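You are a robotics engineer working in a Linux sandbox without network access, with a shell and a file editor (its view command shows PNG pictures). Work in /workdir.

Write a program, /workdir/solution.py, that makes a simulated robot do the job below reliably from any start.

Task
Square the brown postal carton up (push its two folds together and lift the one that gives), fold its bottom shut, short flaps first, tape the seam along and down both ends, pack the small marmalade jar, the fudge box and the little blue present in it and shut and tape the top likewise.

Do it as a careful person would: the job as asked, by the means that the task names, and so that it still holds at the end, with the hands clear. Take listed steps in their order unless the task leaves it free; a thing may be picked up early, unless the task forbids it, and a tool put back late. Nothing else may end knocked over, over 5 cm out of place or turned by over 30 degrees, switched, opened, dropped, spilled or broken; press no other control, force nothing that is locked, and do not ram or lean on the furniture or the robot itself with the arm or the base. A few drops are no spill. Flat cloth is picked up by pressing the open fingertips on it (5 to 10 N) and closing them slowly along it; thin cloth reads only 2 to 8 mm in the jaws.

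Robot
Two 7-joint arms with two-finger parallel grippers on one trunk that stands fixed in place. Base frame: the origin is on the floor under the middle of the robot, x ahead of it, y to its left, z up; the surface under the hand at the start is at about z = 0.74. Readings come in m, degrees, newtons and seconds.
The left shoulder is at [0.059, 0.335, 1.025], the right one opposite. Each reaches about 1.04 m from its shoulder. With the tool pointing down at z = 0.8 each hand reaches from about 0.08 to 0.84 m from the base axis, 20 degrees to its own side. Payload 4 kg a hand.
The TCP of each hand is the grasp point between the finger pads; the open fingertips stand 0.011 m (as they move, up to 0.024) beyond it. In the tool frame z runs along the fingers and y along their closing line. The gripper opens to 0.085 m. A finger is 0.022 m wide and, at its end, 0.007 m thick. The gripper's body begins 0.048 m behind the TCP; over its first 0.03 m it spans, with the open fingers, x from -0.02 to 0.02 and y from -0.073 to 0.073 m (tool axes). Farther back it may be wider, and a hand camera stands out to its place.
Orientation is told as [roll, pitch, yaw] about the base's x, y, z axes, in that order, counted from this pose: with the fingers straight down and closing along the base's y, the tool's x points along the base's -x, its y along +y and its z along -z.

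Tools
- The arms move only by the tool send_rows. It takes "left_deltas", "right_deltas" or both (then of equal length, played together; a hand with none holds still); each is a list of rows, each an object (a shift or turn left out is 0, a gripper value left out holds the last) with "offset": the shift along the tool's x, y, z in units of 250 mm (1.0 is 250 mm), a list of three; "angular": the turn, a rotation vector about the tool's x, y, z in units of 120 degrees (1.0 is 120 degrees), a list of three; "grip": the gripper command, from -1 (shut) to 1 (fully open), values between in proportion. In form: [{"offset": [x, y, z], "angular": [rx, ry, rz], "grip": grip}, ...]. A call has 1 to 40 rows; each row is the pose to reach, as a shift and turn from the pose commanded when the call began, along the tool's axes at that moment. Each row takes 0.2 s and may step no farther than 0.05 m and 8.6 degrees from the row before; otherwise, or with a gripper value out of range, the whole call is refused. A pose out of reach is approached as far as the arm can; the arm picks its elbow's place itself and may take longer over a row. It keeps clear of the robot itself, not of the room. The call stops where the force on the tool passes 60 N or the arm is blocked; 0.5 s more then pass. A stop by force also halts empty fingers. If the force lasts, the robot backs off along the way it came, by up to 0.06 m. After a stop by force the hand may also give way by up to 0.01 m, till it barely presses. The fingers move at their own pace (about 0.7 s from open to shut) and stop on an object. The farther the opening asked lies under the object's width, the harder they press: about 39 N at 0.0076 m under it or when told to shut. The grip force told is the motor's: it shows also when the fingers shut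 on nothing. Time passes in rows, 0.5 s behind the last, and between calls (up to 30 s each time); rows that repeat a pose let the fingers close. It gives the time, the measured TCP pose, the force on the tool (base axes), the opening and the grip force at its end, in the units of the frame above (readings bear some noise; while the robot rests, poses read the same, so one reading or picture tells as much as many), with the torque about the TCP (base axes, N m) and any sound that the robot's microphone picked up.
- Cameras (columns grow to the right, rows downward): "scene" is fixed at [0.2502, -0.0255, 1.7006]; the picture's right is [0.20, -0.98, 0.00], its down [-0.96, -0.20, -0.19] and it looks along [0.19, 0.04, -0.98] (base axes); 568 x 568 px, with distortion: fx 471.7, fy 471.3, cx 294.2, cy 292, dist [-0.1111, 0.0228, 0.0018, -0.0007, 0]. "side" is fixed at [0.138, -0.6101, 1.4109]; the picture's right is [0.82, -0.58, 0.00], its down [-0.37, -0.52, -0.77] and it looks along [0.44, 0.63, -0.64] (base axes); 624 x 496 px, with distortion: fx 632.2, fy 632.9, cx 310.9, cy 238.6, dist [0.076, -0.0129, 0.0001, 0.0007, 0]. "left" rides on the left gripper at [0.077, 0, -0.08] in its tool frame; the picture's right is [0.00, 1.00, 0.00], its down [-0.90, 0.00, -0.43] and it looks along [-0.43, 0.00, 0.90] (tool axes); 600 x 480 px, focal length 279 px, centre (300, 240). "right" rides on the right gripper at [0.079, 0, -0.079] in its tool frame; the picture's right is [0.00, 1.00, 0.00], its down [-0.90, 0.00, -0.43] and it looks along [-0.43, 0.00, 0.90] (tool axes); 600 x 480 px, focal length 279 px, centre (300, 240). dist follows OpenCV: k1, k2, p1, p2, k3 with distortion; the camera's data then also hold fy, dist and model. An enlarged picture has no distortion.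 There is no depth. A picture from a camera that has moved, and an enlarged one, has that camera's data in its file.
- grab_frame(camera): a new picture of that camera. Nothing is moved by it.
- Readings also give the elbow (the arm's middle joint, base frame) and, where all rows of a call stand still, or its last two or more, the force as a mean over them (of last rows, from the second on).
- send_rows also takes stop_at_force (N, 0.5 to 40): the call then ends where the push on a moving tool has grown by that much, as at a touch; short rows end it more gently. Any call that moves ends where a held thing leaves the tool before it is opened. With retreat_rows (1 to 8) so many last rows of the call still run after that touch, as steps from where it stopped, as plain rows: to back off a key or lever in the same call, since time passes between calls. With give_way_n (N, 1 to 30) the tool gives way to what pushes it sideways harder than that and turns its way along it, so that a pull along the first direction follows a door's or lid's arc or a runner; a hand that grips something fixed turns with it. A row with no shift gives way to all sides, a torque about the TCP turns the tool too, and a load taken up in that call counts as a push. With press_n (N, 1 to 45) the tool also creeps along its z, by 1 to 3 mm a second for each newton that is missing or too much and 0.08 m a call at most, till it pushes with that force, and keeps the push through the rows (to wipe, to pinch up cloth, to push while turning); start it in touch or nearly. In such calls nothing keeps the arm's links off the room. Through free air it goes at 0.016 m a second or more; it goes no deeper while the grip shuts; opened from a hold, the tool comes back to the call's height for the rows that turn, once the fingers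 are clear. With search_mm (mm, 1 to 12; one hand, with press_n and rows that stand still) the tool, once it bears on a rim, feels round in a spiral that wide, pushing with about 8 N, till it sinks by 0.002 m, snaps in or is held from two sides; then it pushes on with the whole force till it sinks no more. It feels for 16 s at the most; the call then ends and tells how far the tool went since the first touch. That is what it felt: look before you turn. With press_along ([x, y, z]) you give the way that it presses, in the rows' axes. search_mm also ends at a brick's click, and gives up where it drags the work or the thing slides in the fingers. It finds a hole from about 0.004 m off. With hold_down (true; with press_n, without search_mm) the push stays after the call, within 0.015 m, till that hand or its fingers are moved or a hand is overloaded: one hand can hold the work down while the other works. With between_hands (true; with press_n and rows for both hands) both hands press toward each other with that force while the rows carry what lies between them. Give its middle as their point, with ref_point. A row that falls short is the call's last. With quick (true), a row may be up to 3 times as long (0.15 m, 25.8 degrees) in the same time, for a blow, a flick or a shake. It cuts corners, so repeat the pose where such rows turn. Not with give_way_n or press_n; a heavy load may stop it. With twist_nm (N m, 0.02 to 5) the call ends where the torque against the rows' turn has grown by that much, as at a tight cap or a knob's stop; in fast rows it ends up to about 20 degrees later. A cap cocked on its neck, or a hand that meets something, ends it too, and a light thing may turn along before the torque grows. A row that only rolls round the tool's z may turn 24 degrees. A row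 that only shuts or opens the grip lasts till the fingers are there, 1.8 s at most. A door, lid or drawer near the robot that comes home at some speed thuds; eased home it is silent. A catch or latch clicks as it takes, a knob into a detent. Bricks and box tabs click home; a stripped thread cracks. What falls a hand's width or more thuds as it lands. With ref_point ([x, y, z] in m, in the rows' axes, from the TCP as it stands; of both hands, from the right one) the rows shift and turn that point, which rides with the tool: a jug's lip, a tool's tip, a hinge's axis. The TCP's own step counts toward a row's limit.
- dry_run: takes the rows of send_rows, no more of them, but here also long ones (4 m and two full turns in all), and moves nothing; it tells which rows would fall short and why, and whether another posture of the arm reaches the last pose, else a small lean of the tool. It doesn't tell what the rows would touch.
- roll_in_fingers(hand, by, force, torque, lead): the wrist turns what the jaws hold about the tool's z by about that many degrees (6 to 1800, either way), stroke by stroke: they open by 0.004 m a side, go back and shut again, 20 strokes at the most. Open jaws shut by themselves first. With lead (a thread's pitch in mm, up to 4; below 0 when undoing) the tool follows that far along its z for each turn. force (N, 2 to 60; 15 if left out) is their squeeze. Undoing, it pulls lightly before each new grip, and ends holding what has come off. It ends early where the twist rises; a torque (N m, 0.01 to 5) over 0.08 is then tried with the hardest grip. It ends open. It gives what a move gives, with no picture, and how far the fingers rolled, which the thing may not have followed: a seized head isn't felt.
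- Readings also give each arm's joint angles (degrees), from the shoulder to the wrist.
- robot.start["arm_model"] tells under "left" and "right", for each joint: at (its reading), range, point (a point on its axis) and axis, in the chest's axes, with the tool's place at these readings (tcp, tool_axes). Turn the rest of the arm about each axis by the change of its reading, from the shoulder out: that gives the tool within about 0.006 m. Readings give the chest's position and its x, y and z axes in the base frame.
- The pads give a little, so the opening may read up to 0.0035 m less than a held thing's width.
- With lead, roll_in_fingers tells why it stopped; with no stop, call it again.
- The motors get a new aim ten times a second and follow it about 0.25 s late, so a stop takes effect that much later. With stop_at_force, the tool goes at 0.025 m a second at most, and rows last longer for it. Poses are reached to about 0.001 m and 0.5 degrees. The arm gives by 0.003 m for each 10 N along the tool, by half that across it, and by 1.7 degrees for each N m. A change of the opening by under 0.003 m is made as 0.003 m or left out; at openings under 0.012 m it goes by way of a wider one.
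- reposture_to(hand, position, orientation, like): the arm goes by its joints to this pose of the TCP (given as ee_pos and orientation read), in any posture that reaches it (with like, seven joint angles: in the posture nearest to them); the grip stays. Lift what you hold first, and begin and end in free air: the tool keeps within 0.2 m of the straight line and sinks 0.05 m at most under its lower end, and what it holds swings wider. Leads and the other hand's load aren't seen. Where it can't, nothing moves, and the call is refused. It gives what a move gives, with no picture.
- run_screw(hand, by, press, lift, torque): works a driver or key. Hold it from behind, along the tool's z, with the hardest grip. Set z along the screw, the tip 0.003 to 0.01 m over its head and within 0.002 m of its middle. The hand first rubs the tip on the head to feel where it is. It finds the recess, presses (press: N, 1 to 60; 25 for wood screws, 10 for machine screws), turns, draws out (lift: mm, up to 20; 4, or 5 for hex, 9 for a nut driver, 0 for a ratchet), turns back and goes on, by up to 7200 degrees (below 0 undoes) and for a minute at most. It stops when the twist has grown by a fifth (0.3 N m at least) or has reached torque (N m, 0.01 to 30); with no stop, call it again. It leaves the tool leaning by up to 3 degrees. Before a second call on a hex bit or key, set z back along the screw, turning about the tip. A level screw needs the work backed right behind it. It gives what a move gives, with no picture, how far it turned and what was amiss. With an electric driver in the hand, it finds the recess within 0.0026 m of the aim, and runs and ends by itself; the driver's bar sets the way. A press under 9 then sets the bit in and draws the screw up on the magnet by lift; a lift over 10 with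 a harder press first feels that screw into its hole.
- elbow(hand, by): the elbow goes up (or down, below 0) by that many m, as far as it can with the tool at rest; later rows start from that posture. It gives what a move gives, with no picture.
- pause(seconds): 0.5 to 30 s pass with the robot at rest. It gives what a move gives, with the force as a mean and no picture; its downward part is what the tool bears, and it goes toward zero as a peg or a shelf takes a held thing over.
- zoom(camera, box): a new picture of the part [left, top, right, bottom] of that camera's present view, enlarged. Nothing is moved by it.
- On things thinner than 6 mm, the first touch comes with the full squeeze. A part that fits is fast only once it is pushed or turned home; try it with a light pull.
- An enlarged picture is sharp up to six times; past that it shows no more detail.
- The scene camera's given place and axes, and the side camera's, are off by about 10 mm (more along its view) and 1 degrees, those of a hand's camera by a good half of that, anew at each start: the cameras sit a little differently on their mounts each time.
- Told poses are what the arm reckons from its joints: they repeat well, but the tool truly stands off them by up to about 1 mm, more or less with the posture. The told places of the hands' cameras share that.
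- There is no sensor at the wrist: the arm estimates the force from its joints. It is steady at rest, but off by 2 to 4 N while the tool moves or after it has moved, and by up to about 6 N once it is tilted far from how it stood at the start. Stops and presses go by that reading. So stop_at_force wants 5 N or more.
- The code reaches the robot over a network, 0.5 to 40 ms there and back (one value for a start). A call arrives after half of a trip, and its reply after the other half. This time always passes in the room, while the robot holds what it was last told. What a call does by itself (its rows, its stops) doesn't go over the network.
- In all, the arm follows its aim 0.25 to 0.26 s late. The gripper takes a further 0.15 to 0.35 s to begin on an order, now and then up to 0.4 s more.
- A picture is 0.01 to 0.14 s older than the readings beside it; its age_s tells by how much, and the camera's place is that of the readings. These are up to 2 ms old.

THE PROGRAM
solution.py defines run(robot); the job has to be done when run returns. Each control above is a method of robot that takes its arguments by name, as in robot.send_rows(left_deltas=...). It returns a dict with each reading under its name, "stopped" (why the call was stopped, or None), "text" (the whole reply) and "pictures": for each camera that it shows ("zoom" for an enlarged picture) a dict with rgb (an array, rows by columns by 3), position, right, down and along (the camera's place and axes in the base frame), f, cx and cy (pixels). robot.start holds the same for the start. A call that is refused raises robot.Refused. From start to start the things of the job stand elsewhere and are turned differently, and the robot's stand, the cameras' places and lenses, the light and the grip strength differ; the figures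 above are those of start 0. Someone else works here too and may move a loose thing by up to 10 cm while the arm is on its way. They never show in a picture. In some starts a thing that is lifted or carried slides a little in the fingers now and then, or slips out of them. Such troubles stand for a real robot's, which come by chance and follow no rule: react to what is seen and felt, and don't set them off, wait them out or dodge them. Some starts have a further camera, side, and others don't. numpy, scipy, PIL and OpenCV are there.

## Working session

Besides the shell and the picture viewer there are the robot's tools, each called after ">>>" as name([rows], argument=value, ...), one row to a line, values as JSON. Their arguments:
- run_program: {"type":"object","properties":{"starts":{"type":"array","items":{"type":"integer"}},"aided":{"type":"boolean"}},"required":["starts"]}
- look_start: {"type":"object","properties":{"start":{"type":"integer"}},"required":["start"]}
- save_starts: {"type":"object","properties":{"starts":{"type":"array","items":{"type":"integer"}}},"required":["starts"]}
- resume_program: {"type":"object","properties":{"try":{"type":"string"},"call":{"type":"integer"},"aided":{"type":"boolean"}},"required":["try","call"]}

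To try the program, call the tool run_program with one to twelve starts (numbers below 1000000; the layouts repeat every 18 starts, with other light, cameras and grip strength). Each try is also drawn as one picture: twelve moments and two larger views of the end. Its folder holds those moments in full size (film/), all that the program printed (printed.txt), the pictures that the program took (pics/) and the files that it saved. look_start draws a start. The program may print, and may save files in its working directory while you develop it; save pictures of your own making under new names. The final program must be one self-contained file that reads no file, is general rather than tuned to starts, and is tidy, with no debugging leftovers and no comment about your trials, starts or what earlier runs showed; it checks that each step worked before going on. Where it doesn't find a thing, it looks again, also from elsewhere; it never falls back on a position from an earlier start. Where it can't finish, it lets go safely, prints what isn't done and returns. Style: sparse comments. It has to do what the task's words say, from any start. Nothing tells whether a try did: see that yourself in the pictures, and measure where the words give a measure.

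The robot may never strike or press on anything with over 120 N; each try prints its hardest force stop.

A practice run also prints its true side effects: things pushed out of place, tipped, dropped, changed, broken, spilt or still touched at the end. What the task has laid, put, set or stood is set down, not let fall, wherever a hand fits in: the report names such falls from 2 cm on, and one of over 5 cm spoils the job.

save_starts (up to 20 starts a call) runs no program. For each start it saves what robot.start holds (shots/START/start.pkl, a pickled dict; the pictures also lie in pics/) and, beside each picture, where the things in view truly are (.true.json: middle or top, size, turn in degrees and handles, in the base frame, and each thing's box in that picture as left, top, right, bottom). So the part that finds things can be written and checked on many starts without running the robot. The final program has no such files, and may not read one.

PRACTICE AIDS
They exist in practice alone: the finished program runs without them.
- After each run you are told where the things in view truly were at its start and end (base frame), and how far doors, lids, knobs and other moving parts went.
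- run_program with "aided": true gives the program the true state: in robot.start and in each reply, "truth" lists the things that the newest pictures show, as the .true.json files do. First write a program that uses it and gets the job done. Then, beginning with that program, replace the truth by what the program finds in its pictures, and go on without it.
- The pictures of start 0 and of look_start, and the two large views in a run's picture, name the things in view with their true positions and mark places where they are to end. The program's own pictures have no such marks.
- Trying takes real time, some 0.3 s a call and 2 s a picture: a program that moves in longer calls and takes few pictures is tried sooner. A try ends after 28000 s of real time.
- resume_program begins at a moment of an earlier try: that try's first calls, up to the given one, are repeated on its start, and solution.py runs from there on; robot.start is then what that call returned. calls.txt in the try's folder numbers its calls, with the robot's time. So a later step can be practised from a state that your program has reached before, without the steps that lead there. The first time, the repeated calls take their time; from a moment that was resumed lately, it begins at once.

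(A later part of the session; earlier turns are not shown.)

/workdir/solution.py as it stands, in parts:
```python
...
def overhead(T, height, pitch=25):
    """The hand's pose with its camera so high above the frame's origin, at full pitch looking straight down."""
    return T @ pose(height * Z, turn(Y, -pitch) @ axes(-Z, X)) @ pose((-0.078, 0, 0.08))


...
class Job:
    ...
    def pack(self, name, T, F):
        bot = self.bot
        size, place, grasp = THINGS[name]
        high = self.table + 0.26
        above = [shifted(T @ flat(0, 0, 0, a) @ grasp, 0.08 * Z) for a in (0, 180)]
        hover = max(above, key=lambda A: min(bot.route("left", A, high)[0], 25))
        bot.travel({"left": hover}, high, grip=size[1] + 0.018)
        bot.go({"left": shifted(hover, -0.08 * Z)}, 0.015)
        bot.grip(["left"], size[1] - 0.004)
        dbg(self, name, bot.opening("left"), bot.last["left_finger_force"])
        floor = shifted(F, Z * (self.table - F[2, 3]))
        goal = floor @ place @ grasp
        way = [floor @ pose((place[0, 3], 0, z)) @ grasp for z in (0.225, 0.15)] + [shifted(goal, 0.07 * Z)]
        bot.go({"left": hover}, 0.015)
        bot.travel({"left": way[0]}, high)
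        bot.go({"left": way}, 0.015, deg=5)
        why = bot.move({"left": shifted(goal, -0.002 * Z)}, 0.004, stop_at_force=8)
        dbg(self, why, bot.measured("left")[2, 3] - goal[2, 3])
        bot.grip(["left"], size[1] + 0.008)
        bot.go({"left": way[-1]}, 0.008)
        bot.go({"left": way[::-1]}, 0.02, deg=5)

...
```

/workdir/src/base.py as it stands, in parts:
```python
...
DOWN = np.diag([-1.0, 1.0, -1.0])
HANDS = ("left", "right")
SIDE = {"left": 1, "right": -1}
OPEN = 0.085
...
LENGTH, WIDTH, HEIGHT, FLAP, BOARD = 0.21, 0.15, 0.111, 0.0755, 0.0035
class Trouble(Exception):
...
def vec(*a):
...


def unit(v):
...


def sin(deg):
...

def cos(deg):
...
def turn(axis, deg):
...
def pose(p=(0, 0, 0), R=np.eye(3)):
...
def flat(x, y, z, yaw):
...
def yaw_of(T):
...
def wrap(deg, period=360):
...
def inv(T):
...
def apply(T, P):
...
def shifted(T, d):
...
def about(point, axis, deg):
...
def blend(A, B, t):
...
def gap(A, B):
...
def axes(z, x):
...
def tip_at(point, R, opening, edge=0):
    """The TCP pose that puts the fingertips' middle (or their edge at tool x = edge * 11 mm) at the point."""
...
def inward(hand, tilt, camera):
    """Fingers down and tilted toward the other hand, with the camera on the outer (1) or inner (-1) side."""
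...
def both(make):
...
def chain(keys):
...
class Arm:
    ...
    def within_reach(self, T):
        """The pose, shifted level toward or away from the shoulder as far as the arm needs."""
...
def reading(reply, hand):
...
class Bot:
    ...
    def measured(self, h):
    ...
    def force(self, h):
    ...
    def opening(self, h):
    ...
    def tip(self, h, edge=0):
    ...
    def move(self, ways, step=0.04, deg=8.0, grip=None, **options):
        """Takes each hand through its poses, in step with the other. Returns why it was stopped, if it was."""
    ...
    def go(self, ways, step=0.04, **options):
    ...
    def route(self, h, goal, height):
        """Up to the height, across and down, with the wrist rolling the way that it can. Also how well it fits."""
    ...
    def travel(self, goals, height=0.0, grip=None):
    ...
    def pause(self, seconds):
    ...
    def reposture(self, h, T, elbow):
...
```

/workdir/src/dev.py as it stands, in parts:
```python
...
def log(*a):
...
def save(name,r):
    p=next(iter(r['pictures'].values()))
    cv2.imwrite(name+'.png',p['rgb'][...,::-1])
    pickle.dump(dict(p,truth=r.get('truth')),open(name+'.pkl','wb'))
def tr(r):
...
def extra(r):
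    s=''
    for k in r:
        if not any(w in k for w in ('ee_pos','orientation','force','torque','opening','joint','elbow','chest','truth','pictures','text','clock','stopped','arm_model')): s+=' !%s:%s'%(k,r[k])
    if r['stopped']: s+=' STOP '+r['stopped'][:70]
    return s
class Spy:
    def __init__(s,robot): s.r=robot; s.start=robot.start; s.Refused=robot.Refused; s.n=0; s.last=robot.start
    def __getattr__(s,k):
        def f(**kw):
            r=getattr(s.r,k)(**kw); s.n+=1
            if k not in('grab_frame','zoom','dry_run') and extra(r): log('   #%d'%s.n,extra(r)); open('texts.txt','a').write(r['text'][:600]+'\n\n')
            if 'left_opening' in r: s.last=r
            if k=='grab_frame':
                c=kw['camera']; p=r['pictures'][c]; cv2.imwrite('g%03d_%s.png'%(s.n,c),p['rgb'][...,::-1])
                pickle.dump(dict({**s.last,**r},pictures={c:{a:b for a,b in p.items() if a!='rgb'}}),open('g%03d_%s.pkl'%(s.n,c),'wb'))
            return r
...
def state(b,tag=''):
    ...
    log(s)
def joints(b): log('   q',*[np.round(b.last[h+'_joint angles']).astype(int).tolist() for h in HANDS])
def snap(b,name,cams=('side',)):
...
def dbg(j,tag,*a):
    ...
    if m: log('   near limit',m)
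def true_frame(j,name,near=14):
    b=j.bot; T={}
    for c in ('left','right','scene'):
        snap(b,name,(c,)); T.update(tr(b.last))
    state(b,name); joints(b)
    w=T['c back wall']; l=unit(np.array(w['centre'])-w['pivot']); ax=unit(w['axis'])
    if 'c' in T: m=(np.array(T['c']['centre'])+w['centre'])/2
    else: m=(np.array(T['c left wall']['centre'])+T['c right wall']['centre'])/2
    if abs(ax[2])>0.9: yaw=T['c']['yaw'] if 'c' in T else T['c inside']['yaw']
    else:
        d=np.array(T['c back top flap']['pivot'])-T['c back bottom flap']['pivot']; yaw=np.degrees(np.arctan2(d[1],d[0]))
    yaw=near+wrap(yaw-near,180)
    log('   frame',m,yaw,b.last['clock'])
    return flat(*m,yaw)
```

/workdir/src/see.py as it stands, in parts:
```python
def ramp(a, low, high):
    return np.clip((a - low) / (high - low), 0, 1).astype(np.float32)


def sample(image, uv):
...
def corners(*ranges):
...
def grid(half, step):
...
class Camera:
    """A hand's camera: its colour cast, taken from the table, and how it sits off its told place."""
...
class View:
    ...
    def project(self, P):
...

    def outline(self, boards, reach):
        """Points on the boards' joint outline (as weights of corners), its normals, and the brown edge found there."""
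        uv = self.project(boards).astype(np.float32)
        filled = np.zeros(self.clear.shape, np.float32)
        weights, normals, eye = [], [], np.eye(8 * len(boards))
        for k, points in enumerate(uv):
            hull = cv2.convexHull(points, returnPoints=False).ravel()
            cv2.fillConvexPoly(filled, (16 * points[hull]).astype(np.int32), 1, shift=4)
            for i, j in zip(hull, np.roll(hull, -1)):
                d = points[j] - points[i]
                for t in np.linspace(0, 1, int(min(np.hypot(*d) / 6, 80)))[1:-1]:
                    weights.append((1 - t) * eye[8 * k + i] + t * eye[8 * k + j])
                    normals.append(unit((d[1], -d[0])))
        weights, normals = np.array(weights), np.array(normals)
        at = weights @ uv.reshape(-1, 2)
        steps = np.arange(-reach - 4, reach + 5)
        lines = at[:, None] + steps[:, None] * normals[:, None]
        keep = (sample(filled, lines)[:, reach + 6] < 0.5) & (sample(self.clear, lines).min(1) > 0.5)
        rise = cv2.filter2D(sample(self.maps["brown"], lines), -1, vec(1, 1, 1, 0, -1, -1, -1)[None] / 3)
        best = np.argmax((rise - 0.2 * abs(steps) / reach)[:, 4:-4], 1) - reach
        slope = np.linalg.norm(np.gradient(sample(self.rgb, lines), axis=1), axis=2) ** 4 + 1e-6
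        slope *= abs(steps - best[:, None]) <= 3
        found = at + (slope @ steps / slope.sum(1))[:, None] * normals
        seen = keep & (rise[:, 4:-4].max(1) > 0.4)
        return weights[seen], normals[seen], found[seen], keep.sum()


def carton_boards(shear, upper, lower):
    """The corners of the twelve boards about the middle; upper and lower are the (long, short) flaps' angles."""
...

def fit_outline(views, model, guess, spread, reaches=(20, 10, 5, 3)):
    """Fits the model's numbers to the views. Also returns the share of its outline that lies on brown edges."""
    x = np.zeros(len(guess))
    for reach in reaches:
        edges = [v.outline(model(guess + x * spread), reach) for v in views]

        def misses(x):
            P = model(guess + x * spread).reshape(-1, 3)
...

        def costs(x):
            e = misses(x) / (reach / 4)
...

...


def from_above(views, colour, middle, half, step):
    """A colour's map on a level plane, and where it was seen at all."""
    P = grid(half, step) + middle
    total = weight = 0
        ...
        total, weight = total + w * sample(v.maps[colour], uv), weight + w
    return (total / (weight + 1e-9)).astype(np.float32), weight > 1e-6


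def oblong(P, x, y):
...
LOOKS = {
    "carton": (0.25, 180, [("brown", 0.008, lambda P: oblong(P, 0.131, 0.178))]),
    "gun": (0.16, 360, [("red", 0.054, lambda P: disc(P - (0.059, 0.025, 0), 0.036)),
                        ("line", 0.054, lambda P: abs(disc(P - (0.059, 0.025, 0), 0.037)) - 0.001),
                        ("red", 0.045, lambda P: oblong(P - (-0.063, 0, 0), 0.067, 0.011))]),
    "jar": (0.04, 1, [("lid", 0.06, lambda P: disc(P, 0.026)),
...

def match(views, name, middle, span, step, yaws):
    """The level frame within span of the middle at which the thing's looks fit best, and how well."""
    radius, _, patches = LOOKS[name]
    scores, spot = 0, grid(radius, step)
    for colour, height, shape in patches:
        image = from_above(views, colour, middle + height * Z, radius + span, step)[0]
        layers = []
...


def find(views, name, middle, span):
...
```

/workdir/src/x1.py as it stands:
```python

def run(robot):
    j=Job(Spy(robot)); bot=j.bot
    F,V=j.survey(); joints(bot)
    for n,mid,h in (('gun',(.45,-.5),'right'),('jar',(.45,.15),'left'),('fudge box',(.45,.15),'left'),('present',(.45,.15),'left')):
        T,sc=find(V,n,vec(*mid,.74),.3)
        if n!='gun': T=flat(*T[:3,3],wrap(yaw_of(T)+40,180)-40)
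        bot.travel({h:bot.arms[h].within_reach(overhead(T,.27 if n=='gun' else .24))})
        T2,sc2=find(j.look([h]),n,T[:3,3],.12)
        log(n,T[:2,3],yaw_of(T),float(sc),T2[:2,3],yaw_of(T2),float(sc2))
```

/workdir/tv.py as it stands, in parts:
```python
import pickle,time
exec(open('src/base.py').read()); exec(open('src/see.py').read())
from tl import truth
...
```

View /workdir/v/a.jpg

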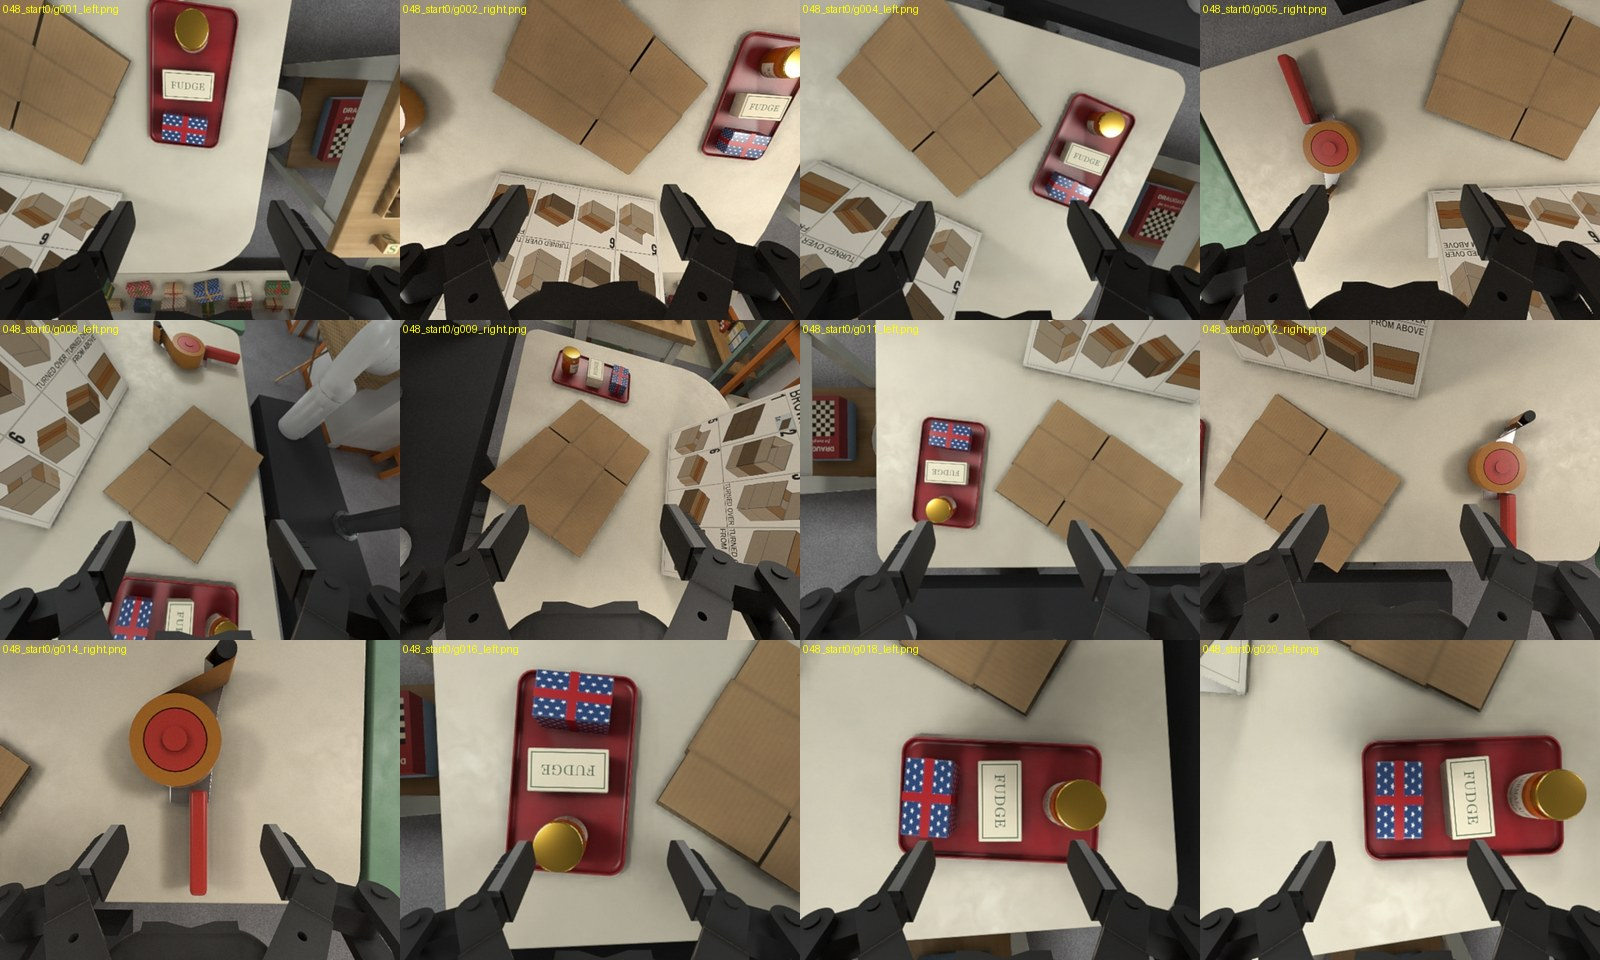

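```bash
cd /workdir; python3 - <<'E'
s=open('src/see.py').read()
s=s.replace('''    def outline(self, boards, reach):
        """Points on the boards' joint outline (as weights of corners), its normals, and the brown edge found there."""
        uv = self.project(boards).astype(np.float32)''','''    def outline(self, parts, colour, reach):
        """Points on the convex parts' joint outline (as weights of corners), its normals, and the edge found there."""
        uv = self.project(parts).astype(np.float32)''')
s=s.replace("weights, normals, eye = [], [], np.eye(8 * len(boards))","weights, normals, eye = [], [], np.eye(uv.size // 2).reshape(*uv.shape[:2], -1)")
s=s.replace("eye[8 * k + i] + t * eye[8 * k + j]","eye[k, i] + t * eye[k, j]").replace('sample(self.maps["brown"], lines)','sample(self.maps[colour], lines)')
s=s.replace("for t in np.linspace(0, 1, int(min(np.hypot(*d) / 6, 80)))[1:-1]:","for t in np.linspace(0, 1, int(min(np.hypot(*d) / 6, 60)) + 1)[1:-1]:")
s=s.replace('''def fit_outline(views, model, guess, spread, reaches=(20, 10, 5, 3)):
    """Fits the model's numbers to the views. Also returns the share of its outline that lies on brown edges."""''','''def carton_at(F, lying, shear, long, short, lower):
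    """The carton's boards resting on the level frame, with the upper (or near) flaps at the long and short angles."""
    roll = -90 if shear > 80 else shear
    boards = carton_boards(shear, (long, short), (lower, lower))
    if lying:
        boards = boards @ (turn(Y, -90) @ turn(Z, roll)).T
    return apply(F, boards - Z * boards[..., 2].min())


def fit_outline(views, colour, model, guess, spread, reaches=(20, 10, 5, 3)):
    """Fits the model's numbers to the views. Also returns the share of its outline that lies on the colour's edge."""''')
s=s.replace("v.outline(model(guess + x * spread), reach)","v.outline(model(guess + x * spread), colour, reach)")
s=s.replace('''def from_above(''','''def search_carton(views, F, shape):
    """The frame around F at which most of the carton is seen brown."""
    boards = carton_at(np.eye(4), **shape).reshape(-1, 3)
    inner = boards.mean(0) + 0.88 * (boards - boards.mean(0))
    shifts = np.arange(-0.14, 0.141, 0.01)
    frames = [F @ flat(x, y, 0, yaw) for x, y, yaw in corners(shifts, shifts, range(-42, 43, 6))]
    P = np.array([apply(T, inner) for T in frames])
    brown = sum(sample(0.6 + v.clear * (v.maps["brown"] - 0.6), v.project(P)).mean(1) for v in views)
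    return frames[brown.argmax()]


def from_above(''')
open('src/see.py','w').write(s)
E
cat > src/job.py <<'E'


LYING, BOTTOM_UP, UPRIGHT = LENGTH / 2 + BOARD, HEIGHT / 2 + FLAP, (HEIGHT + BOARD) / 2
WALL, RIM, TAB = LENGTH / 2 + BOARD, LENGTH / 2 - BOARD, 0.054

# The gun's frame has its origin in the roller, x from the handle to the roller and z up as the gun lies.
ROLLER = 0.0115
GUN_SEEN = pose((-0.165, 0.034, -0.029))
GUN_GRIP = pose((-0.178, 0.034, 0.004), axes(-Z, X))
GUN_UPRIGHT = np.c_[-Z, X, -Y]
HUB = vec(-0.106, 0.059, 0.025)

# Each thing's width; where its foot is let go in the carton; and the hand's pose over its foot.
THINGS = {
    "jar": (0.052, pose((-0.038, 0, 2 * BOARD)), pose((0, 0, 0.045), turn(Y, 2) @ axes(-Z, X))),
    "fudge box": (0.047, pose((0.046, 0.037, 2 * BOARD + 0.009), turn(X, 21)),
                  pose((-0.012, 0, 0.03), turn(Y, -24) @ axes(-Z, X))),
    "present": (0.052, pose((0.048, -0.037, 2 * BOARD + 0.009), turn(X, -21)),
                pose((-0.014, 0, 0.032), turn(Y, -24) @ axes(-Z, X))),
}
HAND_POINTS = np.r_[corners([0], (-0.073, 0.073), [-0.06]), corners((-0.057, 0.091), (-0.017, 0.017), (-0.09, -0.13)),
                    corners((-0.035, 0.07), (-0.035, 0.035), (-0.15, -0.19))]


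def overhead(T, height, pitch=25):
    """The hand's pose with its camera so high above the frame's origin, at full pitch looking straight down."""
    return T @ pose(height * Z, turn(Y, -pitch) @ axes(-Z, X)) @ pose((-0.078, 0, 0.08))


def raised(poses, by):
    return {h: shifted(T, by * Z) for h, T in poses.items()}


def nudge(p):
    return pose(p[:3], Rot.from_rotvec(p[3:], degrees=True).as_matrix())


class Job:
    def __init__(self, robot):
        self.bot = Bot(robot)
        self.cameras = {h: Camera(robot.grab_frame(camera=h)["pictures"][h]) for h in HANDS}
        self.table = 0.74
        self.carton = self.work = flat(0.435, -0.175, self.table, 12)
        self.shape = dict(lying=True, shear=88, long=0, short=0, lower=0)
        self.places = {}
        self.gun_grip, self.hub = GUN_GRIP, None

    # Looking

    def look(self, hands=HANDS):
        return [View({**self.bot.last, **self.bot.robot.grab_frame(camera=h)}, h, self.cameras[h]) for h in hands]

    def stand_by(self, F=None, swing=15):
        bot, level = self.bot, shifted(self.work if F is None else F, 0.12 * Z)
        bot.travel(both(lambda h, s: level @ pose(R=turn(Y, swing * s)) @ pose((0, s * 0.2, 0.21), inward(h, 48, -1))),
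                   grip=OPEN)
        for h, elbow in zip(HANDS, (-20, -65)):
            if abs(bot.last[h + "_joint angles"][2] - elbow) > 15:
                bot.reposture(h, bot.cmd[h], elbow)

    def survey(self):
        """Views the table from three sides, finds everything, and calibrates the hand cameras on the carton's edges."""
        def model(p):
            for h, q in zip(HANDS, (p[4:10], p[10:])):
                self.cameras[h].offset = nudge(q)
            return carton_at(flat(*p[:4]), **self.shape)

        for x, y in ((0.4, -0.2), (0.36, 0), (0.44, -0.3)):
            self.bot.travel(both(lambda h, s: overhead(flat(x, y + 0.2 * s, self.table, 180 + 15 * s), 0.42, 12)), grip=OPEN)
            views = self.look()
            F = find(views, "carton", vec(0.45, y, self.table), 0.3)[0]
            x, y = np.clip(F[:2, 3], (0.42, -0.26), (0.48, 0))
            self.stand_by(flat(x, y, self.table, 0))
            views += self.look()
            self.bot.travel(both(lambda h, s: overhead(flat(x, y + 0.21 * s, self.table, 0), 0.44)))
            views += self.look()
            F = find(views, "carton", F[:3, 3], 0.15)[0]
            p, share = fit_outline(views, "brown", model, np.r_[F[:3, 3], yaw_of(F), np.zeros(12)],
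                                   vec(0.02, 0.02, 0.005, 3, *([0.004] * 3 + [0.4] * 3) * 2))
            log("survey", share, p)
            if share > 0.75:
                break
            model(np.zeros(16))
        else:
            raise Trouble("no flat carton was found")
        self.table, self.carton = p[2], flat(*p[:4])
        for name in ("gun", *THINGS):
            self.places[name] = find(views, name, vec(0.45, -0.5 if name == "gun" else 0.15, self.table), 0.3)[0]
        self.choose_work_place(views)

    def choose_work_place(self, views):
        """The spot within both arms' easy reach at which the carton stands on the table and clear of the tray."""
        middle, step = vec(0.45, -0.18, self.table), 0.005
        pale, brown, red = (from_above(views, c, middle, 0.25, step) for c in ("pale", "brown", "red"))

        def cost(F):
            P = apply(inv(F), grid(0.25, step) + middle)
            return (100 * red[oblong(P, 0.145, 0.095) < 0].mean() + gap(F, self.work)[0]
                    + ramp(pale + brown, 0.5, 0.3)[oblong(P, 0.12, 0.08) < 0].mean())

        self.work = min((flat(x, y, self.table, 12) for x, y in corners(
            np.arange(0.435, 0.471, step), np.arange(-0.2, -0.174, step))), key=cost)
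        log("work", self.work[:2, 3], cost(self.work))

    def fit_carton(self, views):
        shape, give = self.shape, 0.01 if self.shape["shear"] > 80 else 1

        def fit(F):
            return fit_outline(views, "brown", lambda p: carton_at(
                flat(p[0], p[1], self.table, p[2]), **{**shape, "shear": p[3], "long": p[4]}),
                vec(*F[:2, 3], yaw_of(F), shape["shear"], shape["long"]),
                vec(0.02, 0.02, 5, 8 * give, (15 if shape["long"] > 20 else 2) * give))

        p, share = fit(self.carton)
        if share < 0.7:
            p, share = max((p, share), fit(search_carton(views, self.carton, shape)), key=lambda result: result[1])
        fitted(self, p, share)
        if share > 0.55:
            self.carton = flat(p[0], p[1], self.table, p[2])
            shape.update(shear=p[3], long=p[4])
        return share > 0.55

    def locate(self, **shape):
        """Stands back and finds the carton, which must by now have this shape."""
        self.shape.update(shape)
        for swing in (15, -5, 25):
            self.stand_by(swing=swing)
            if self.fit_carton(self.look()):
                return
        raise Trouble("the carton does not look as it should")

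    def clearance(self, T):
        P = apply(inv(self.carton) @ T, HAND_POINTS)
        return np.maximum(oblong(P, WALL, WIDTH / 2 + BOARD), P[:, 2] - HEIGHT - FLAP - BOARD).min()

    def close_look(self, h, name, grasp, high):
        """Hovers over the thing until it is seen to lie still there. Returns its frame, turned to suit the hand."""
        bot, T, period = self.bot, self.places[name], LOOKS[name][1]
        lookouts = [flat(x, SIDE[h] * y - 0.2, self.table, 0) for x, y in ((0.45, 0.35), (0.55, 0.25), (0.45, 0.5), (0.42, 0.15))]

        def ease(T):
            fit = min(bot.route(h, goal, high)[0] for goal in (T @ grasp, overhead(T, 0.26)))
            return min(fit, 30) + 2000 * min(self.clearance(T @ grasp), 0.02)

        for _ in range(8):
            T = max((T @ flat(0, 0, 0, a) for a in range(0, 360, max(period, 45))), key=ease)
            goal = bot.arms[h].within_reach(overhead(T, 0.26))
            bot.travel({h: goal}, high if np.any(np.greater(gap(bot.cmd[h], goal), (0.03, 20))) else 0, grip=OPEN)
            seen, score = find(self.look([h]), name, T[:3, 3], 0.14)
            spotted(self, name, seen, score, ease(T))
            seen = seen @ flat(0, 0, 0, round(wrap(yaw_of(T) - yaw_of(seen)) / period) * period)
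            if score > FOUND and np.all(np.less(gap(seen, T), (0.012, 10))):
                self.places[name] = seen
                return seen
            while score <= FOUND and lookouts:
                bot.travel({h: bot.arms[h].within_reach(overhead(lookouts[0], 0.42))}, high)
                seen, score = find(self.look([h]), name, lookouts.pop(0)[:3, 3], 0.3)
            if score <= FOUND:
                break
            T = seen
        raise Trouble(f"the {name} was not found")

    # Squaring and turning

    def folds(self, long, short, press):
        """The fingertips on the two outer folds, with the lower long and short walls raised by these angles."""
        K = blend(self.carton @ pose((0, (WIDTH - LENGTH) / 2, BOARD)), self.work @ pose((0, WIDTH / 2, BOARD + 0.001)),
                  np.clip((long - 15) / 65, 0, 1))
        left, right = LENGTH * vec(0, cos(long), sin(long)), WIDTH * vec(0, -cos(short), sin(short))
        d = unit(left - right) * press / 2
        return {"left": K @ tip_at(left - d, inward("left", max(11, short - 26), -1), 0.05, 1),
                "right": K @ tip_at(right + d, inward("right", max(12, long - 36), -1), 0.05, 1)}

    def reach_folds(self):
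        """Sets the fingers down beside the folds, and feels the table's height in doing so."""
        bot = self.bot
        for _ in range(5):
            before = self.carton
            bot.travel(raised(self.folds(0, 2, -0.02), 0.08), self.table + 0.2, grip=0.05)
            if not self.fit_carton(self.look()):
                self.locate()
            elif gap(before, self.carton)[0] < 0.01:
                beside = self.folds(0, 2, -0.02)
                if not bot.move(raised(beside, 0.008), 0.005, stop_at_force=12):
                    bot.move(raised(beside, -0.008), 0.001, stop_at_force=7)
                felt = bot.tip("left", -1)[2] - self.table
                log("felt", felt + self.table, bot.force("left"))
                if abs(felt) < 0.005:
                    self.table += felt
                    self.carton, self.work = shifted(self.carton, felt * Z), shifted(self.work, felt * Z)
                    return
        raise Trouble("the fingers find no room beside the folds")

    def square(self):
        bot, folds = self.bot, self.folds
        for lift in (5, 8, 3.5, 11):
            self.reach_folds()
            bot.move(chain(folds(0, *k) for k in ((2, -0.02), (2, 0.008), (lift, 0.012), (lift, 0.03), (lift + 5, 0.03),
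                                                  (18, 0.022), (25, 0.016))), 0.003)
            span = np.linalg.norm(bot.tip("left", 1) - bot.tip("right", 1))
            dbg(self, "25", span)
            if span < 0.355:
                break
            bot.go(chain([folds(0, 2, 0.008), folds(0, 2, -0.02)]), 0.005)
        else:
            raise Trouble("the carton does not open")
        bot.go(chain(folds(a, 25, np.interp(a, [0, 35, 65], [0.016, 0.008, 0.005])) for a in range(10, 81, 10)), 0.01, deg=4)
        # Folded card springs back by about 50 degrees, and less the longer it is held.
        bot.go(chain(folds(80, a, 0.003) for a in (35, 45, 51)), 0.006)
        dbg(self, "over")
        bot.pause(10)
        bot.go(chain([folds(82, a, 0.003) for a in (35, 20, 10)] + [folds(82, 7, -0.002)]), 0.008)
        bot.go({h: [shifted(T, self.work[:3, :3] @ (0, SIDE[h] * y, z)) for y, z in ((0.025, 0), (0.05, 0.06))]
                for h, T in bot.cmd.items()}, 0.006)
        self.carton = self.work @ pose(0.007 * Y)
        self.locate(shear=4)

    def carry(self, angle, before, after, offset=0.0):
        """Clamps the long walls, the left fingers as a pivot, turns the near end up and sets the carton on the work place."""
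        bot, F = self.bot, self.carton

        def clamp(t, lift, out):
            a = angle * t
            level = shifted(blend(F, self.work, t), Z * (before * cos(a) + after * sin(a) + lift))
            middle, reach = turn(Y, a) @ (offset * X), (WIDTH / 2 + BOARD + out) * Y
            return {"left": level @ tip_at(middle + reach, turn(Y, 25) @ inward("left", 52, -1), 0, 1),
                    "right": level @ tip_at(middle - reach, turn(Y, a - angle / 1.8) @ inward("right", 54, -1), OPEN, 1)}

        bot.grip(["left"], 0)
        bot.go(clamp(0, 0.06, 0.04))
        bot.go(clamp(0, 0, 0.02), 0.015)
        bot.go(clamp(0, 0, -0.004), 0.004)
        dbg(self, "clamped")
        bot.go(chain(clamp(t, 0.012, -0.004) for t in np.linspace(0, 1, 10)), 0.015, deg=5)
        bot.go(clamp(1, 0.001, -0.004), 0.003)
        dbg(self, "down")
        bot.go(chain([clamp(1, 0.001, 0.015), clamp(1, 0.06, 0.04)]), 0.008)
        self.carton = self.work

    def turn_bottom_up(self):
        self.carry(90, LYING, BOTTOM_UP)
        self.locate(lying=False)

    def turn_upright(self):
        self.carry(90, BOTTOM_UP, LYING)
        self.locate(lying=True, long=0, short=0, lower=90)
        self.carry(90, LYING, UPRIGHT, -0.015)
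        self.locate(lying=False)

    def middle(self):
        """The frame in the middle of the standing carton, which is first brought back if it has been moved."""
        height = UPRIGHT if self.shape["lower"] else BOTTOM_UP
        if np.any(np.greater(gap(self.carton, self.work), (0.015, 6))):
            self.carry(0, max(height, 0.07), 0)
            self.locate()
        return shifted(self.carton, height * Z)

    # Flaps

    def fold_short(self, angle, seconds):
        bot, F = self.bot, self.middle()

        def fingers(a, off=0.0):
            r, out = np.interp(a, [20, 70], [0.055, 0.042]), BOARD / 2 + off
            x = (LENGTH + BOARD) / 2 - r * sin(a) + out * cos(a)
            z = HEIGHT / 2 - BOARD + r * cos(a) + out * sin(a)
            tilts = {"left": turn(X, -np.interp(a, [30, 100], [22, 10])) @ turn(Y, np.interp(a, [30, 100], [0, 5])),
                     "right": turn(X, -6) @ turn(Y, -np.interp(a, [0, 70, 100, 145], [8, 22, 22, 12]))}
            return both(lambda h, s: F @ tip_at((s * x, -0.011, z), tilts[h] @ axes(-Z, X), 0,
                                                s * np.interp(a, [70, 90], [-1, 1])))

        bot.travel(raised(fingers(0, 0.02), 0.03), F[2, 3] + 0.2, grip=0)
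        bot.go(fingers(0, 0.02), 0.008)
        bot.go(chain(map(fingers, np.linspace(0, angle, 11))), 0.006)
        dbg(self, "short")
        bot.pause(seconds)
        bot.go(chain([fingers(120), fingers(90), fingers(60, 0.005), fingers(50, 0.04)]), 0.012)
        bot.go(raised(bot.cmd, 0.05))
        self.locate(short=85)

    def fold_long(self):
        """False if the flaps jam, as they do on the edge of a short flap that has sprung back too far."""
        bot, F, w = self.bot, self.middle(), 0.07

        def fingers(a, off=0.0):
            r, out = np.interp(a, [40, 70], [0.06, 0.04]), BOARD / 2 + off
            y = (WIDTH + BOARD) / 2 - r * sin(a) + out * cos(a)
            z = HEIGHT / 2 + r * cos(a) + out * sin(a)
            return both(lambda h, s: F @ tip_at((0, s * y, z), inward(h, 40, -1), w, np.interp(a, [45, 55], [1, -1])))

        bot.travel(fingers(0, 0.025), grip=w)
        if bot.move(chain(map(fingers, (0, 15, 30, 45))), 0.005, stop_at_force=28):
            dbg(self, "jam")
            bot.go(fingers(0, 0.025), 0.01)
            self.locate()
            return False
        bot.go(chain(map(fingers, (55, 65, 75, 90, 96))), 0.006)
        dbg(self, "long")
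        bot.pause(6)
        bot.go(chain([fingers(70), fingers(45), fingers(25, 0.01)]), 0.012)
        self.locate(long=52)
        return True

    def fold(self):
        for angle, seconds in ((145, 15), (148, 30), (151, 30)):
            self.fold_short(angle, seconds)
            if self.fold_long():
                return
        raise Trouble("the long flaps jam on the short ones")

    def hold_shut(self, F):
        def fingers(z, w):
            return {"left": F @ tip_at((-0.045, 0, UPRIGHT + z), turn(Z, 60) @ inward("left", 25, -1), w, -1)}

        self.bot.travel(fingers(0.085, 0.07), grip=0.07)
        self.bot.go(fingers(0.025, 0.07), 0.008)
        self.bot.go(fingers(0.012, 0.045), 0.003, grip=0.045)
        self.bot.go(fingers(-0.005, 0.045), 0.004)
        dbg(self, "hold")

    # Taping

    def gun_raised(self, G, t):
        """The hand with the gun tipped up about its nose, which stays on the table lest the gun swing in the fingers."""
        stand = flat(0.46, min(-0.56, self.work[1, 3] - 0.35), G[2, 3] + 0.001, -30)
        return blend(G, stand, t) @ about(vec(ROLLER, 0, -0.029), Y, 45 * t) @ self.gun_grip

    def gun_ready(self):
        return flat(0.42, self.work[1, 3] - 0.21, self.table + 0.23, -30) @ pose(R=GUN_UPRIGHT) @ GUN_GRIP

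    def take_gun(self):
        bot, self.gun_grip = self.bot, GUN_GRIP
        for _ in range(3):
            G = self.close_look("right", "gun", inv(GUN_SEEN) @ GUN_GRIP, self.table + 0.3) @ inv(GUN_SEEN)
            if self.grasp("right", G @ GUN_GRIP, 0.022, 0.06, 0):
                break
        else:
            raise Trouble("the tape gun could not be gripped")
        ring = 0.0355 * np.array([(cos(a), sin(a), 0) for a in range(0, 360, 10)])
        held = bot.measured("right") @ inv(GUN_GRIP)
        p, share = fit_outline(self.look(["right"]), "red", lambda p: apply(held @ nudge(p), [ring]),
                               np.r_[HUB, 0, 0, 0], vec(0.004, 0.004, 0.004, 2, 2, 0.01), (60, 30, 12, 5))
        log("hub", p, share)
        self.hub = apply(nudge(p), ring)
        bot.go({"right": [self.gun_raised(G, t) for t in np.linspace(0, 1, 10)]}, 0.012, deg=3)
        bot.go({"right": shifted(bot.cmd["right"], 0.05 * Z)}, 0.01)
        bot.reposture("right", self.gun_ready(), -50)
        return G

    def check_gun(self):
        """Sees by the roll's hub how the gun has slid or swung between the fingers."""
        hand, before = self.bot.measured("right"), inv(self.gun_grip)
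        p, share = fit_outline(self.look(["right"]), "red", lambda p: apply(hand @ nudge(p) @ before, [self.hub]),
                               np.zeros(6), vec(0.01, 0.001, 0.01, 1, 10, 1), (80, 40, 15, 5))
        log("slid", p, share)
        if share < 0.3:
            raise Trouble("the tape gun has slipped")
        self.gun_grip = inv(nudge(p * (1, 0, 1, 0, 1, 0)) @ before)

    def return_gun(self, G):
        bot = self.bot
        bot.go({"right": self.gun_ready()}, 0.025, deg=4)
        bot.reposture("right", shifted(self.gun_raised(G, 1), 0.05 * Z), 10)
        bot.go({"right": [self.gun_raised(G, t) for t in np.linspace(1, 0, 10)]}, 0.01, deg=3)
        self.release("right", 0.06)
        bot.go({"right": shifted(bot.cmd["right"], 0.12 * Z)}, 0.02)

    def lay_tape(self, F):
        """One strip: up the far wall, along the seam and down the near wall, where it is cut."""
        bot, r, top = self.bot, ROLLER, shifted(F, UPRIGHT * Z)

        def roll(*keys, step=0.004):
            bot.heard = ""
            bot.go({"right": [top @ pose((x, 0, z), turn(Y, -lean) @ GUN_UPRIGHT) @ self.gun_grip for x, z, lean in keys]},
                   step, deg=2 + 100 * step)
            give = (inv(top) @ bot.measured("right") @ inv(self.gun_grip))[:3, 3] - (keys[-1][0], 0, keys[-1][1])
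            dbg(self, np.round(keys[-1], 4).tolist(), give)
            return give

        def meet_wall(s, z, lean):
            for x in s * (WALL + r - np.arange(0.009, 0.02, 0.002)):
                if s * roll((x, z, lean))[0] > 0.0042 and "rip" in (heard := bot.heard + " rip"):
                    break
            return x

        def rest(x, y, z):
            return top @ tip_at((x, y, z), inward("left", 35, -1), 0.03, -1)

        roll((WALL + 0.01, 0.05, -10), (WALL + r + 0.015, 0.02, -16), step=0.025)
        roll((WALL + r + 0.01, -TAB - 0.001, -16), step=0.012)
        self.check_gun()
        x = meet_wall(1, -TAB, -16)
        roll((x, -0.012, -16))
        roll((x + 0.002, 0, -15), (WALL + 0.004, r + 0.001, -14), (RIM, r + 0.003, -10))
        for z in r - np.arange(0.001, 0.012, 0.002):
            give = roll((RIM - 0.008, z, -6))[2]
            if give > 0.003:
                break
        r += z + give - ROLLER - 0.001
        roll((0.02, r - 0.0025, 5), step=0.006)
        bot.go({"left": shifted(bot.cmd["left"], 0.03 * Z)}, 0.01)
        bot.travel({"left": rest(-0.03, 0.09, 0.03)}, grip=0.03)
        bot.go({"left": [rest(0.04, 0.09, 0.02), rest(0.04, 0.06, 0.01)]})
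        bot.go({"left": rest(0.04, 0.06, -0.007)}, 0.004)
        roll((-0.075, r - 0.004, 18), step=0.006)
        roll((-RIM + 0.005, r - 0.007, 40))
        r = ROLLER
        roll((-RIM - 0.01, r - 0.005, 46), (-WALL - 0.016, 0.002, 51), (-WALL - r - 0.012, -0.003, 54),
             (-WALL - r - 0.01, -0.014, 55))
        x = meet_wall(-1, -0.014, 56)
        roll((x, -TAB + 0.002, 56))
        for push, lean in ((0, 38), (0.002, 32), (0.004, 26), (0.007, 20)):
            roll((x - 0.007 + push, -TAB, lean + 10), (x - 0.007 + push, -TAB, lean))
            if "snap" in bot.heard:
                break
        else:
            raise Trouble("the tape was not cut")
        roll((-WALL - 0.04, -0.05, 34), (-WALL - 0.035, 0.04, 20), (-0.05, 0.06, 5), step=0.02)

    def taped(self):
        """Whether tape is seen along the seam and down both end walls."""
        bot, top, views = self.bot, shifted(self.middle(), UPRIGHT * Z), []
        for at, R in (((0.16, 0.03, 0.06), turn(X, -25) @ axes(-Z, X)),
                      ((-0.16, 0.02, 0.05), turn(X, -10) @ turn(Y, -20) @ axes(-Z, -X))):
            bot.travel({"left": bot.arms["left"].within_reach(top @ pose(at, R))}, top[2, 3] + 0.11)
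            views += self.look(["left"])
        bot.go({"left": shifted(bot.cmd["left"], 0.05 * Z)})
        shares = []
        for s, view in zip((1, -1), views):
            for P in (corners([s * WALL], (-0.01, 0.01), np.linspace(-0.038, -0.012, 8)),
                      corners(s * np.linspace(0, 0.095, 12), (-0.01, 0.01), [0])):
                shares.append(1 - sample(view.maps["brown"], view.project(apply(top, [P]))).mean())
        log("taped", np.array(shares))
        return min(shares) > 0.75

    def tape(self):
        bot = self.bot
        for _ in range(3):
            F = self.middle()
            self.hold_shut(F)
            G = self.take_gun()
            self.lay_tape(F)
            self.return_gun(G)
            bot.go({"left": shifted(bot.cmd["left"], 0.05 * Z)})
            self.locate(shear=0, long=88, short=90)
            if self.shape["long"] > 78 and self.taped():
                return self.locate()
            self.locate()
        raise Trouble("the tape does not hold all along")

    # Packing

    def grasp(self, h, T, width, opening, squeezed):
        bot = self.bot
        bot.go({h: shifted(T, 0.06 * Z)}, 0.02, grip=opening)
        if not bot.move({h: T}, 0.005, stop_at_force=12):
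            bot.grip([h], squeezed)
            dbg(self, "grasp", bot.opening(h), bot.last[h + "_finger_force"])
            if abs(bot.opening(h) - width) < 0.004:
                bot.holding[h] = True
                return True
            bot.grip([h], opening)
        bot.go({h: shifted(T, 0.08 * Z)}, 0.015)
        return False

    def release(self, h, opening):
        self.bot.holding[h] = False
        self.bot.grip([h], opening)

    def way_in(self, place, grasp):
        F = self.carton
        return [F @ pose((place[0, 3], 0, z)) @ grasp for z in (0.225, 0.15)] + [shifted(F @ place @ grasp, 0.07 * Z)]

    def pack(self, name):
        bot, high = self.bot, self.table + 0.26
        width, place, grasp = THINGS[name]
        self.middle()
        for _ in range(4):
            T = self.close_look("left", name, grasp, high) @ pose(0.003 * Z) @ grasp
            if self.grasp("left", T, width, width + 0.02, width - 0.006):
                break
        else:
            raise Trouble(f"the {name} could not be gripped")
        way, goal = self.way_in(place, grasp), self.carton @ place @ grasp
        bot.go({"left": shifted(T, 0.08 * Z)}, 0.015)
        bot.travel({"left": way[0]}, high)
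        bot.go({"left": way}, 0.012, deg=5)
        bot.move({"left": shifted(goal, -0.003 * Z)}, 0.004, stop_at_force=8)
        dbg(self, "placed", bot.measured("left")[2, 3] - goal[2, 3])
        self.release("left", width + 0.009)
        bot.go({"left": way[-1]}, 0.008)
        bot.go({"left": way[::-1]}, 0.02, deg=5)
        self.locate()

    def centre_jar(self):
        """Slides the jar up to the boxes: it is too tall to stay where a short flap swings in."""
        bot = self.bot
        width, place, grasp = THINGS["jar"]

        def hand(x, z):
            return {"left": self.carton @ shifted(place, (x, 0, z)) @ grasp}

        bot.travel(hand(0, 0.2), grip=width + 0.012)
        bot.go(hand(0, 0.07), 0.012)
        bot.go(hand(0, 0), 0.004, stop_at_force=10)
        bot.grip(["left"], width - 0.006)
        bot.go(chain([hand(0, 0.003), hand(0.027, 0.003), hand(0.026, -0.002)]), 0.003)
        dbg(self, "jar", bot.opening("left"))
        bot.grip(["left"], width + 0.008)
        bot.go(hand(0.02, 0.07), 0.008)
        bot.go(hand(0.02, 0.2), 0.02)
        self.look(["left"])
        self.locate()


def run(robot):
    job = Job(Spy(robot))
    steps = [("find the things", job.survey), ("square the carton", job.square),
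             ("turn it bottom up", job.turn_bottom_up), ("fold the bottom", job.fold), ("tape the bottom", job.tape),
             ("turn it upright", job.turn_upright),
             *((f"pack the {name}", lambda name=name: job.pack(name)) for name in THINGS),
             ("make room for the flaps", job.centre_jar), ("fold the top", job.fold), ("tape the top", job.tape)]
    steps = resumed(job, steps)
    for k, (name, step) in enumerate(steps):
        mark(job, name)
        try:
            step()
        except (Trouble, robot.Refused) as trouble:
            print(f"Stopped: {trouble}. Not done: {', '.join(name for name, _ in steps[k:])}.")
            return
    print("The carton is packed, and taped shut at the bottom and the top.")
E
python3 - <<'E'
s=open('/workdir/src/see.py').read()
s=s.replace('''"""A colour's map on a level plane, and where it was seen at all."""''','''"""A colour's map on the level plane through the middle, by preference from the steepest view."""''')
s=s.replace(".astype(np.float32), weight > 1e-6",".astype(np.float32)").replace("radius + span, step)[0]","radius + span, step)")
s=s.replace("\n\n\ndef match(","\nFOUND = 0.33\n\n\ndef match(")
s=s.replace("oblong(P - (-0.063, 0, 0), 0.067, 0.011)","oblong(P - (-0.063, 0, 0), 0.064, 0.011)")
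open('/workdir/src/see.py','w').write(s)
s=open('/workdir/src/job.py').read()
s=s.replace(''' > 0.0042 and "rip" in (heard := bot.heard + " rip"):''',''' > 0.0042:''')
open('/workdir/src/job.py','w').write(s)
s=open('/workdir/src/dev.py').read()
s=s[:s.index('def true_frame')]+'''
def seen_truth(j):
    T={}
    for t in j.bot.robot.truths[-2:]: T.update(t)
    return T
def fitted(j,p,share):
    T=seen_truth(j); s=''
    if 'c' in T and 'c back wall' in T:
        m=(np.array(T['c']['centre'])+T['c back wall']['centre'])/2
        s='err %s yaw %s shear %.0f'%(((p[:2]-m[:2])*1000).round(1),T['c']['yaw'],T['c back wall']['now']-90)
        s+=' '+' '.join('%s=%d'%(''.join(w[0] for w in n.split()[1:]),round(t['now'])) for n,t in sorted(T.items()) if 'flap' in n and abs(t['now'])>2.5 and abs(t['now']-90)>1.5)
    log('  #%d fit'%j.bot.robot.n,p[:2].round(3),p[2:].round(1),'%.2f'%share,s)
def spotted(j,name,F,score,ease):
    t=[v for k,v in seen_truth(j).items() if name in k and 'tray' not in k]; s=''
    if t:
        D=inv(flat(*t[0]['centre'],t[0]['yaw'])@pose((-.023,-.017,0) if name=='gun' else (0,0,0)))@F
        s='err %s %.0f'%((D[:2,3]*1000).round(1),wrap(yaw_of(D),LOOKS[name][1]))
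    log('  #%d spot'%j.bot.robot.n,name,F[:2,3].round(3),'%.0f score %.2f ease %.0f'%(yaw_of(F),score,ease),s)
def mark(j,name):
    log('==',name,'#%d'%j.bot.robot.n,j.bot.last['clock'])
    d={k:v for k,v in j.__dict__.items() if k not in('bot','cameras')}; d['cams']={h:c.__dict__ for h,c in j.cameras.items()}
    pickle.dump((name,d),open('state%d.pkl'%j.bot.robot.n,'wb'))
def resumed(j,steps):
    if not STATE: return steps[:UPTO]
    import base64
    name,d=pickle.loads(base64.b64decode(STATE))
    for h,c in d.pop('cams').items(): j.cameras[h].__dict__.update(c)
    j.__dict__.update(d)
    return steps[[n for n,_ in steps].index(name):][:UPTO]
'''
s=s.replace("s.last=robot.start","s.last=robot.start; s.truths=[]").replace("            if k=='grab_frame':\n","            if k=='grab_frame':\n                s.truths.append(tr(r))\n")
s=s.replace("' STOP '+r['stopped'][:70]","' STOP '+r['stopped'][11:75]")
open('/workdir/src/dev.py','w').write(s)
E
cat > go.sh <<'E'
# go.sh [state.pkl|-] [number of steps]
python3 - "$@" <<'P'
import sys,base64
a=sys.argv[1:]+['-','99'][len(sys.argv)-1:]
open('src/x1.py','w').write('STATE=%r\nUPTO=%s\n'%(base64.b64encode(open(a[0],'rb').read()) if a[0]!='-' else None,a[1]))
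P
cat src/base.py src/see.py src/job.py src/dev.py src/x1.py > solution.py
E
sh go.sh
cat >> tv.py <<'E'
import glob
def load(f,cam=None):
    d=pickle.load(open(f,'rb')); h=next(iter(d['pictures'])); d['pictures'][h]['rgb']=cv2.imread(f[:-3]+'png')[...,::-1]
    return d,h
def draw(v,parts,colour,reach=4):
    im=np.clip(v.rgb,0,255).astype(np.uint8)[...,::-1].copy(); im[v.clear<.5]//=2
    w,n,found,_=v.outline(parts,colour,reach)
    for p in v.project(parts): cv2.polylines(im,[cv2.convexHull((p*16).astype(np.int32))],True,(255,80,0),1,cv2.LINE_AA,4)
    for u in found: cv2.circle(im,tuple(u.round().astype(int).tolist()),1,(0,255,0),-1)
    return im
E
cat > t2.py <<'E'
from tv import *
exec(open('src/job.py').read())
def fitted(j,p,s): print(p.round(4),round(s,2))
j=Job.__new__(Job); j.table=.74
st=pickle.load(open('shots/11/start.pkl','rb')); C={h:Camera(st['pictures'][h]) for h in HANDS}
def old(f,h):
    p=pickle.load(open(f,'rb')); cam=pose(p['position'],np.c_[p['right'],p['down'],p['along']])
    q=st['pictures'][h]; T=cam@inv(pose(q['position'],np.c_[q['right'],q['down'],q['along']]))@reading(st,h)
    return View({'pictures':{h:p},h+'_opening':.085,h+'_ee_pos':T[:3,3],h+'_orientation':Rot.from_matrix(T[:3,:3]@DOWN).as_euler('xyz',degrees=True)},h,C[h]),T
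tiles=[]
for n,sh in (('a',(1,4,0,0,0)),('b',(0,4,0,0,0)),('c',(0,4,0,85,0)),('d',(0,4,52,85,0)),('e',(0,0,88,90,0)),('f',(1,0,0,0,90)),('g',(0,0,0,0,90))):
    V=[old('runs/039_start11/%s_%s.pkl'%(n,h),h)[0] for h in HANDS]
    for F in (flat(.435,-.175,.74,12),flat(.5,-.12,.74,-10)):
        j.shape=dict(zip(('lying','shear','long','short','lower'),sh)); j.carton=F; t=time.time(); j.fit_carton(V)
    if n in 'acd': tiles.append(np.vstack([draw(v,carton_at(j.carton,**j.shape),'brown')[20:340,120:500] for v in V]))
print(time.time()-t)
v,T=old('runs/040_start11/p_right.pkl','right'); ring = 0.0355 * np.array([(cos(a), sin(a), 0) for a in range(0, 360, 10)]); held=T@inv(GUN_GRIP)
p, share = fit_outline([v], "red", lambda p: apply(held @ nudge(p), [ring]),np.r_[HUB, 0, 0, 0], vec(0.004, 0.004, 0.004, 2, 2, 0.01), (60, 30, 12, 5)); print(p,share)
tiles.append(np.vstack([cv2.resize(draw(v,apply(held@nudge(q),[ring]),'red'),(400,320)) for q in (np.r_[HUB,0,0,0],p)]))
cv2.imwrite('v/a.jpg',np.hstack(tiles))
E
python3 t2.py
```

```text
[ 0.4308 -0.1594 12.6214  4.8549 -0.2474] 0.58
[ 0.4308 -0.1594 12.6204  4.8557 -0.2604] 0.58
[ 0.4351 -0.1757 10.2833 -1.7713  3.8008] 0.64
[ 0.4352 -0.1757 10.2774 -1.7759  3.7891] 0.64
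[ 0.4369 -0.1723  9.4495  0.0189 -0.3635] 0.53
[ 0.4368 -0.1724  9.459  -0.0592 -0.2624] 0.55
[ 0.4381 -0.171  12.4022 -4.9352 55.2532] 0.53
[ 0.4382 -0.1709 12.4124 -4.9256 55.3294] 0.52
[ 0.4383 -0.1731 11.9074 -3.0867 79.3573] 0.55
[ 0.4384 -0.173  11.9801 -3.1309 80.0258] 0.54
[ 0.4392 -0.1775  9.1727 -0.6072 -2.2133] 0.55
[ 0.4392 -0.1773  9.227  -0.6671 -2.1966] 0.55
[ 0.4343 -0.1741 11.1355 -2.1832  4.6544] 0.64
[ 0.4345 -0.1743 10.8373 -2.3008  4.8991] 0.64
0.7640335559844971
[-1.09335821e-01  5.43719698e-02  1.92809833e-02  5.89801798e-01
 -7.18459016e-01 -2.93330458e-05] 0.7564102564102564
```

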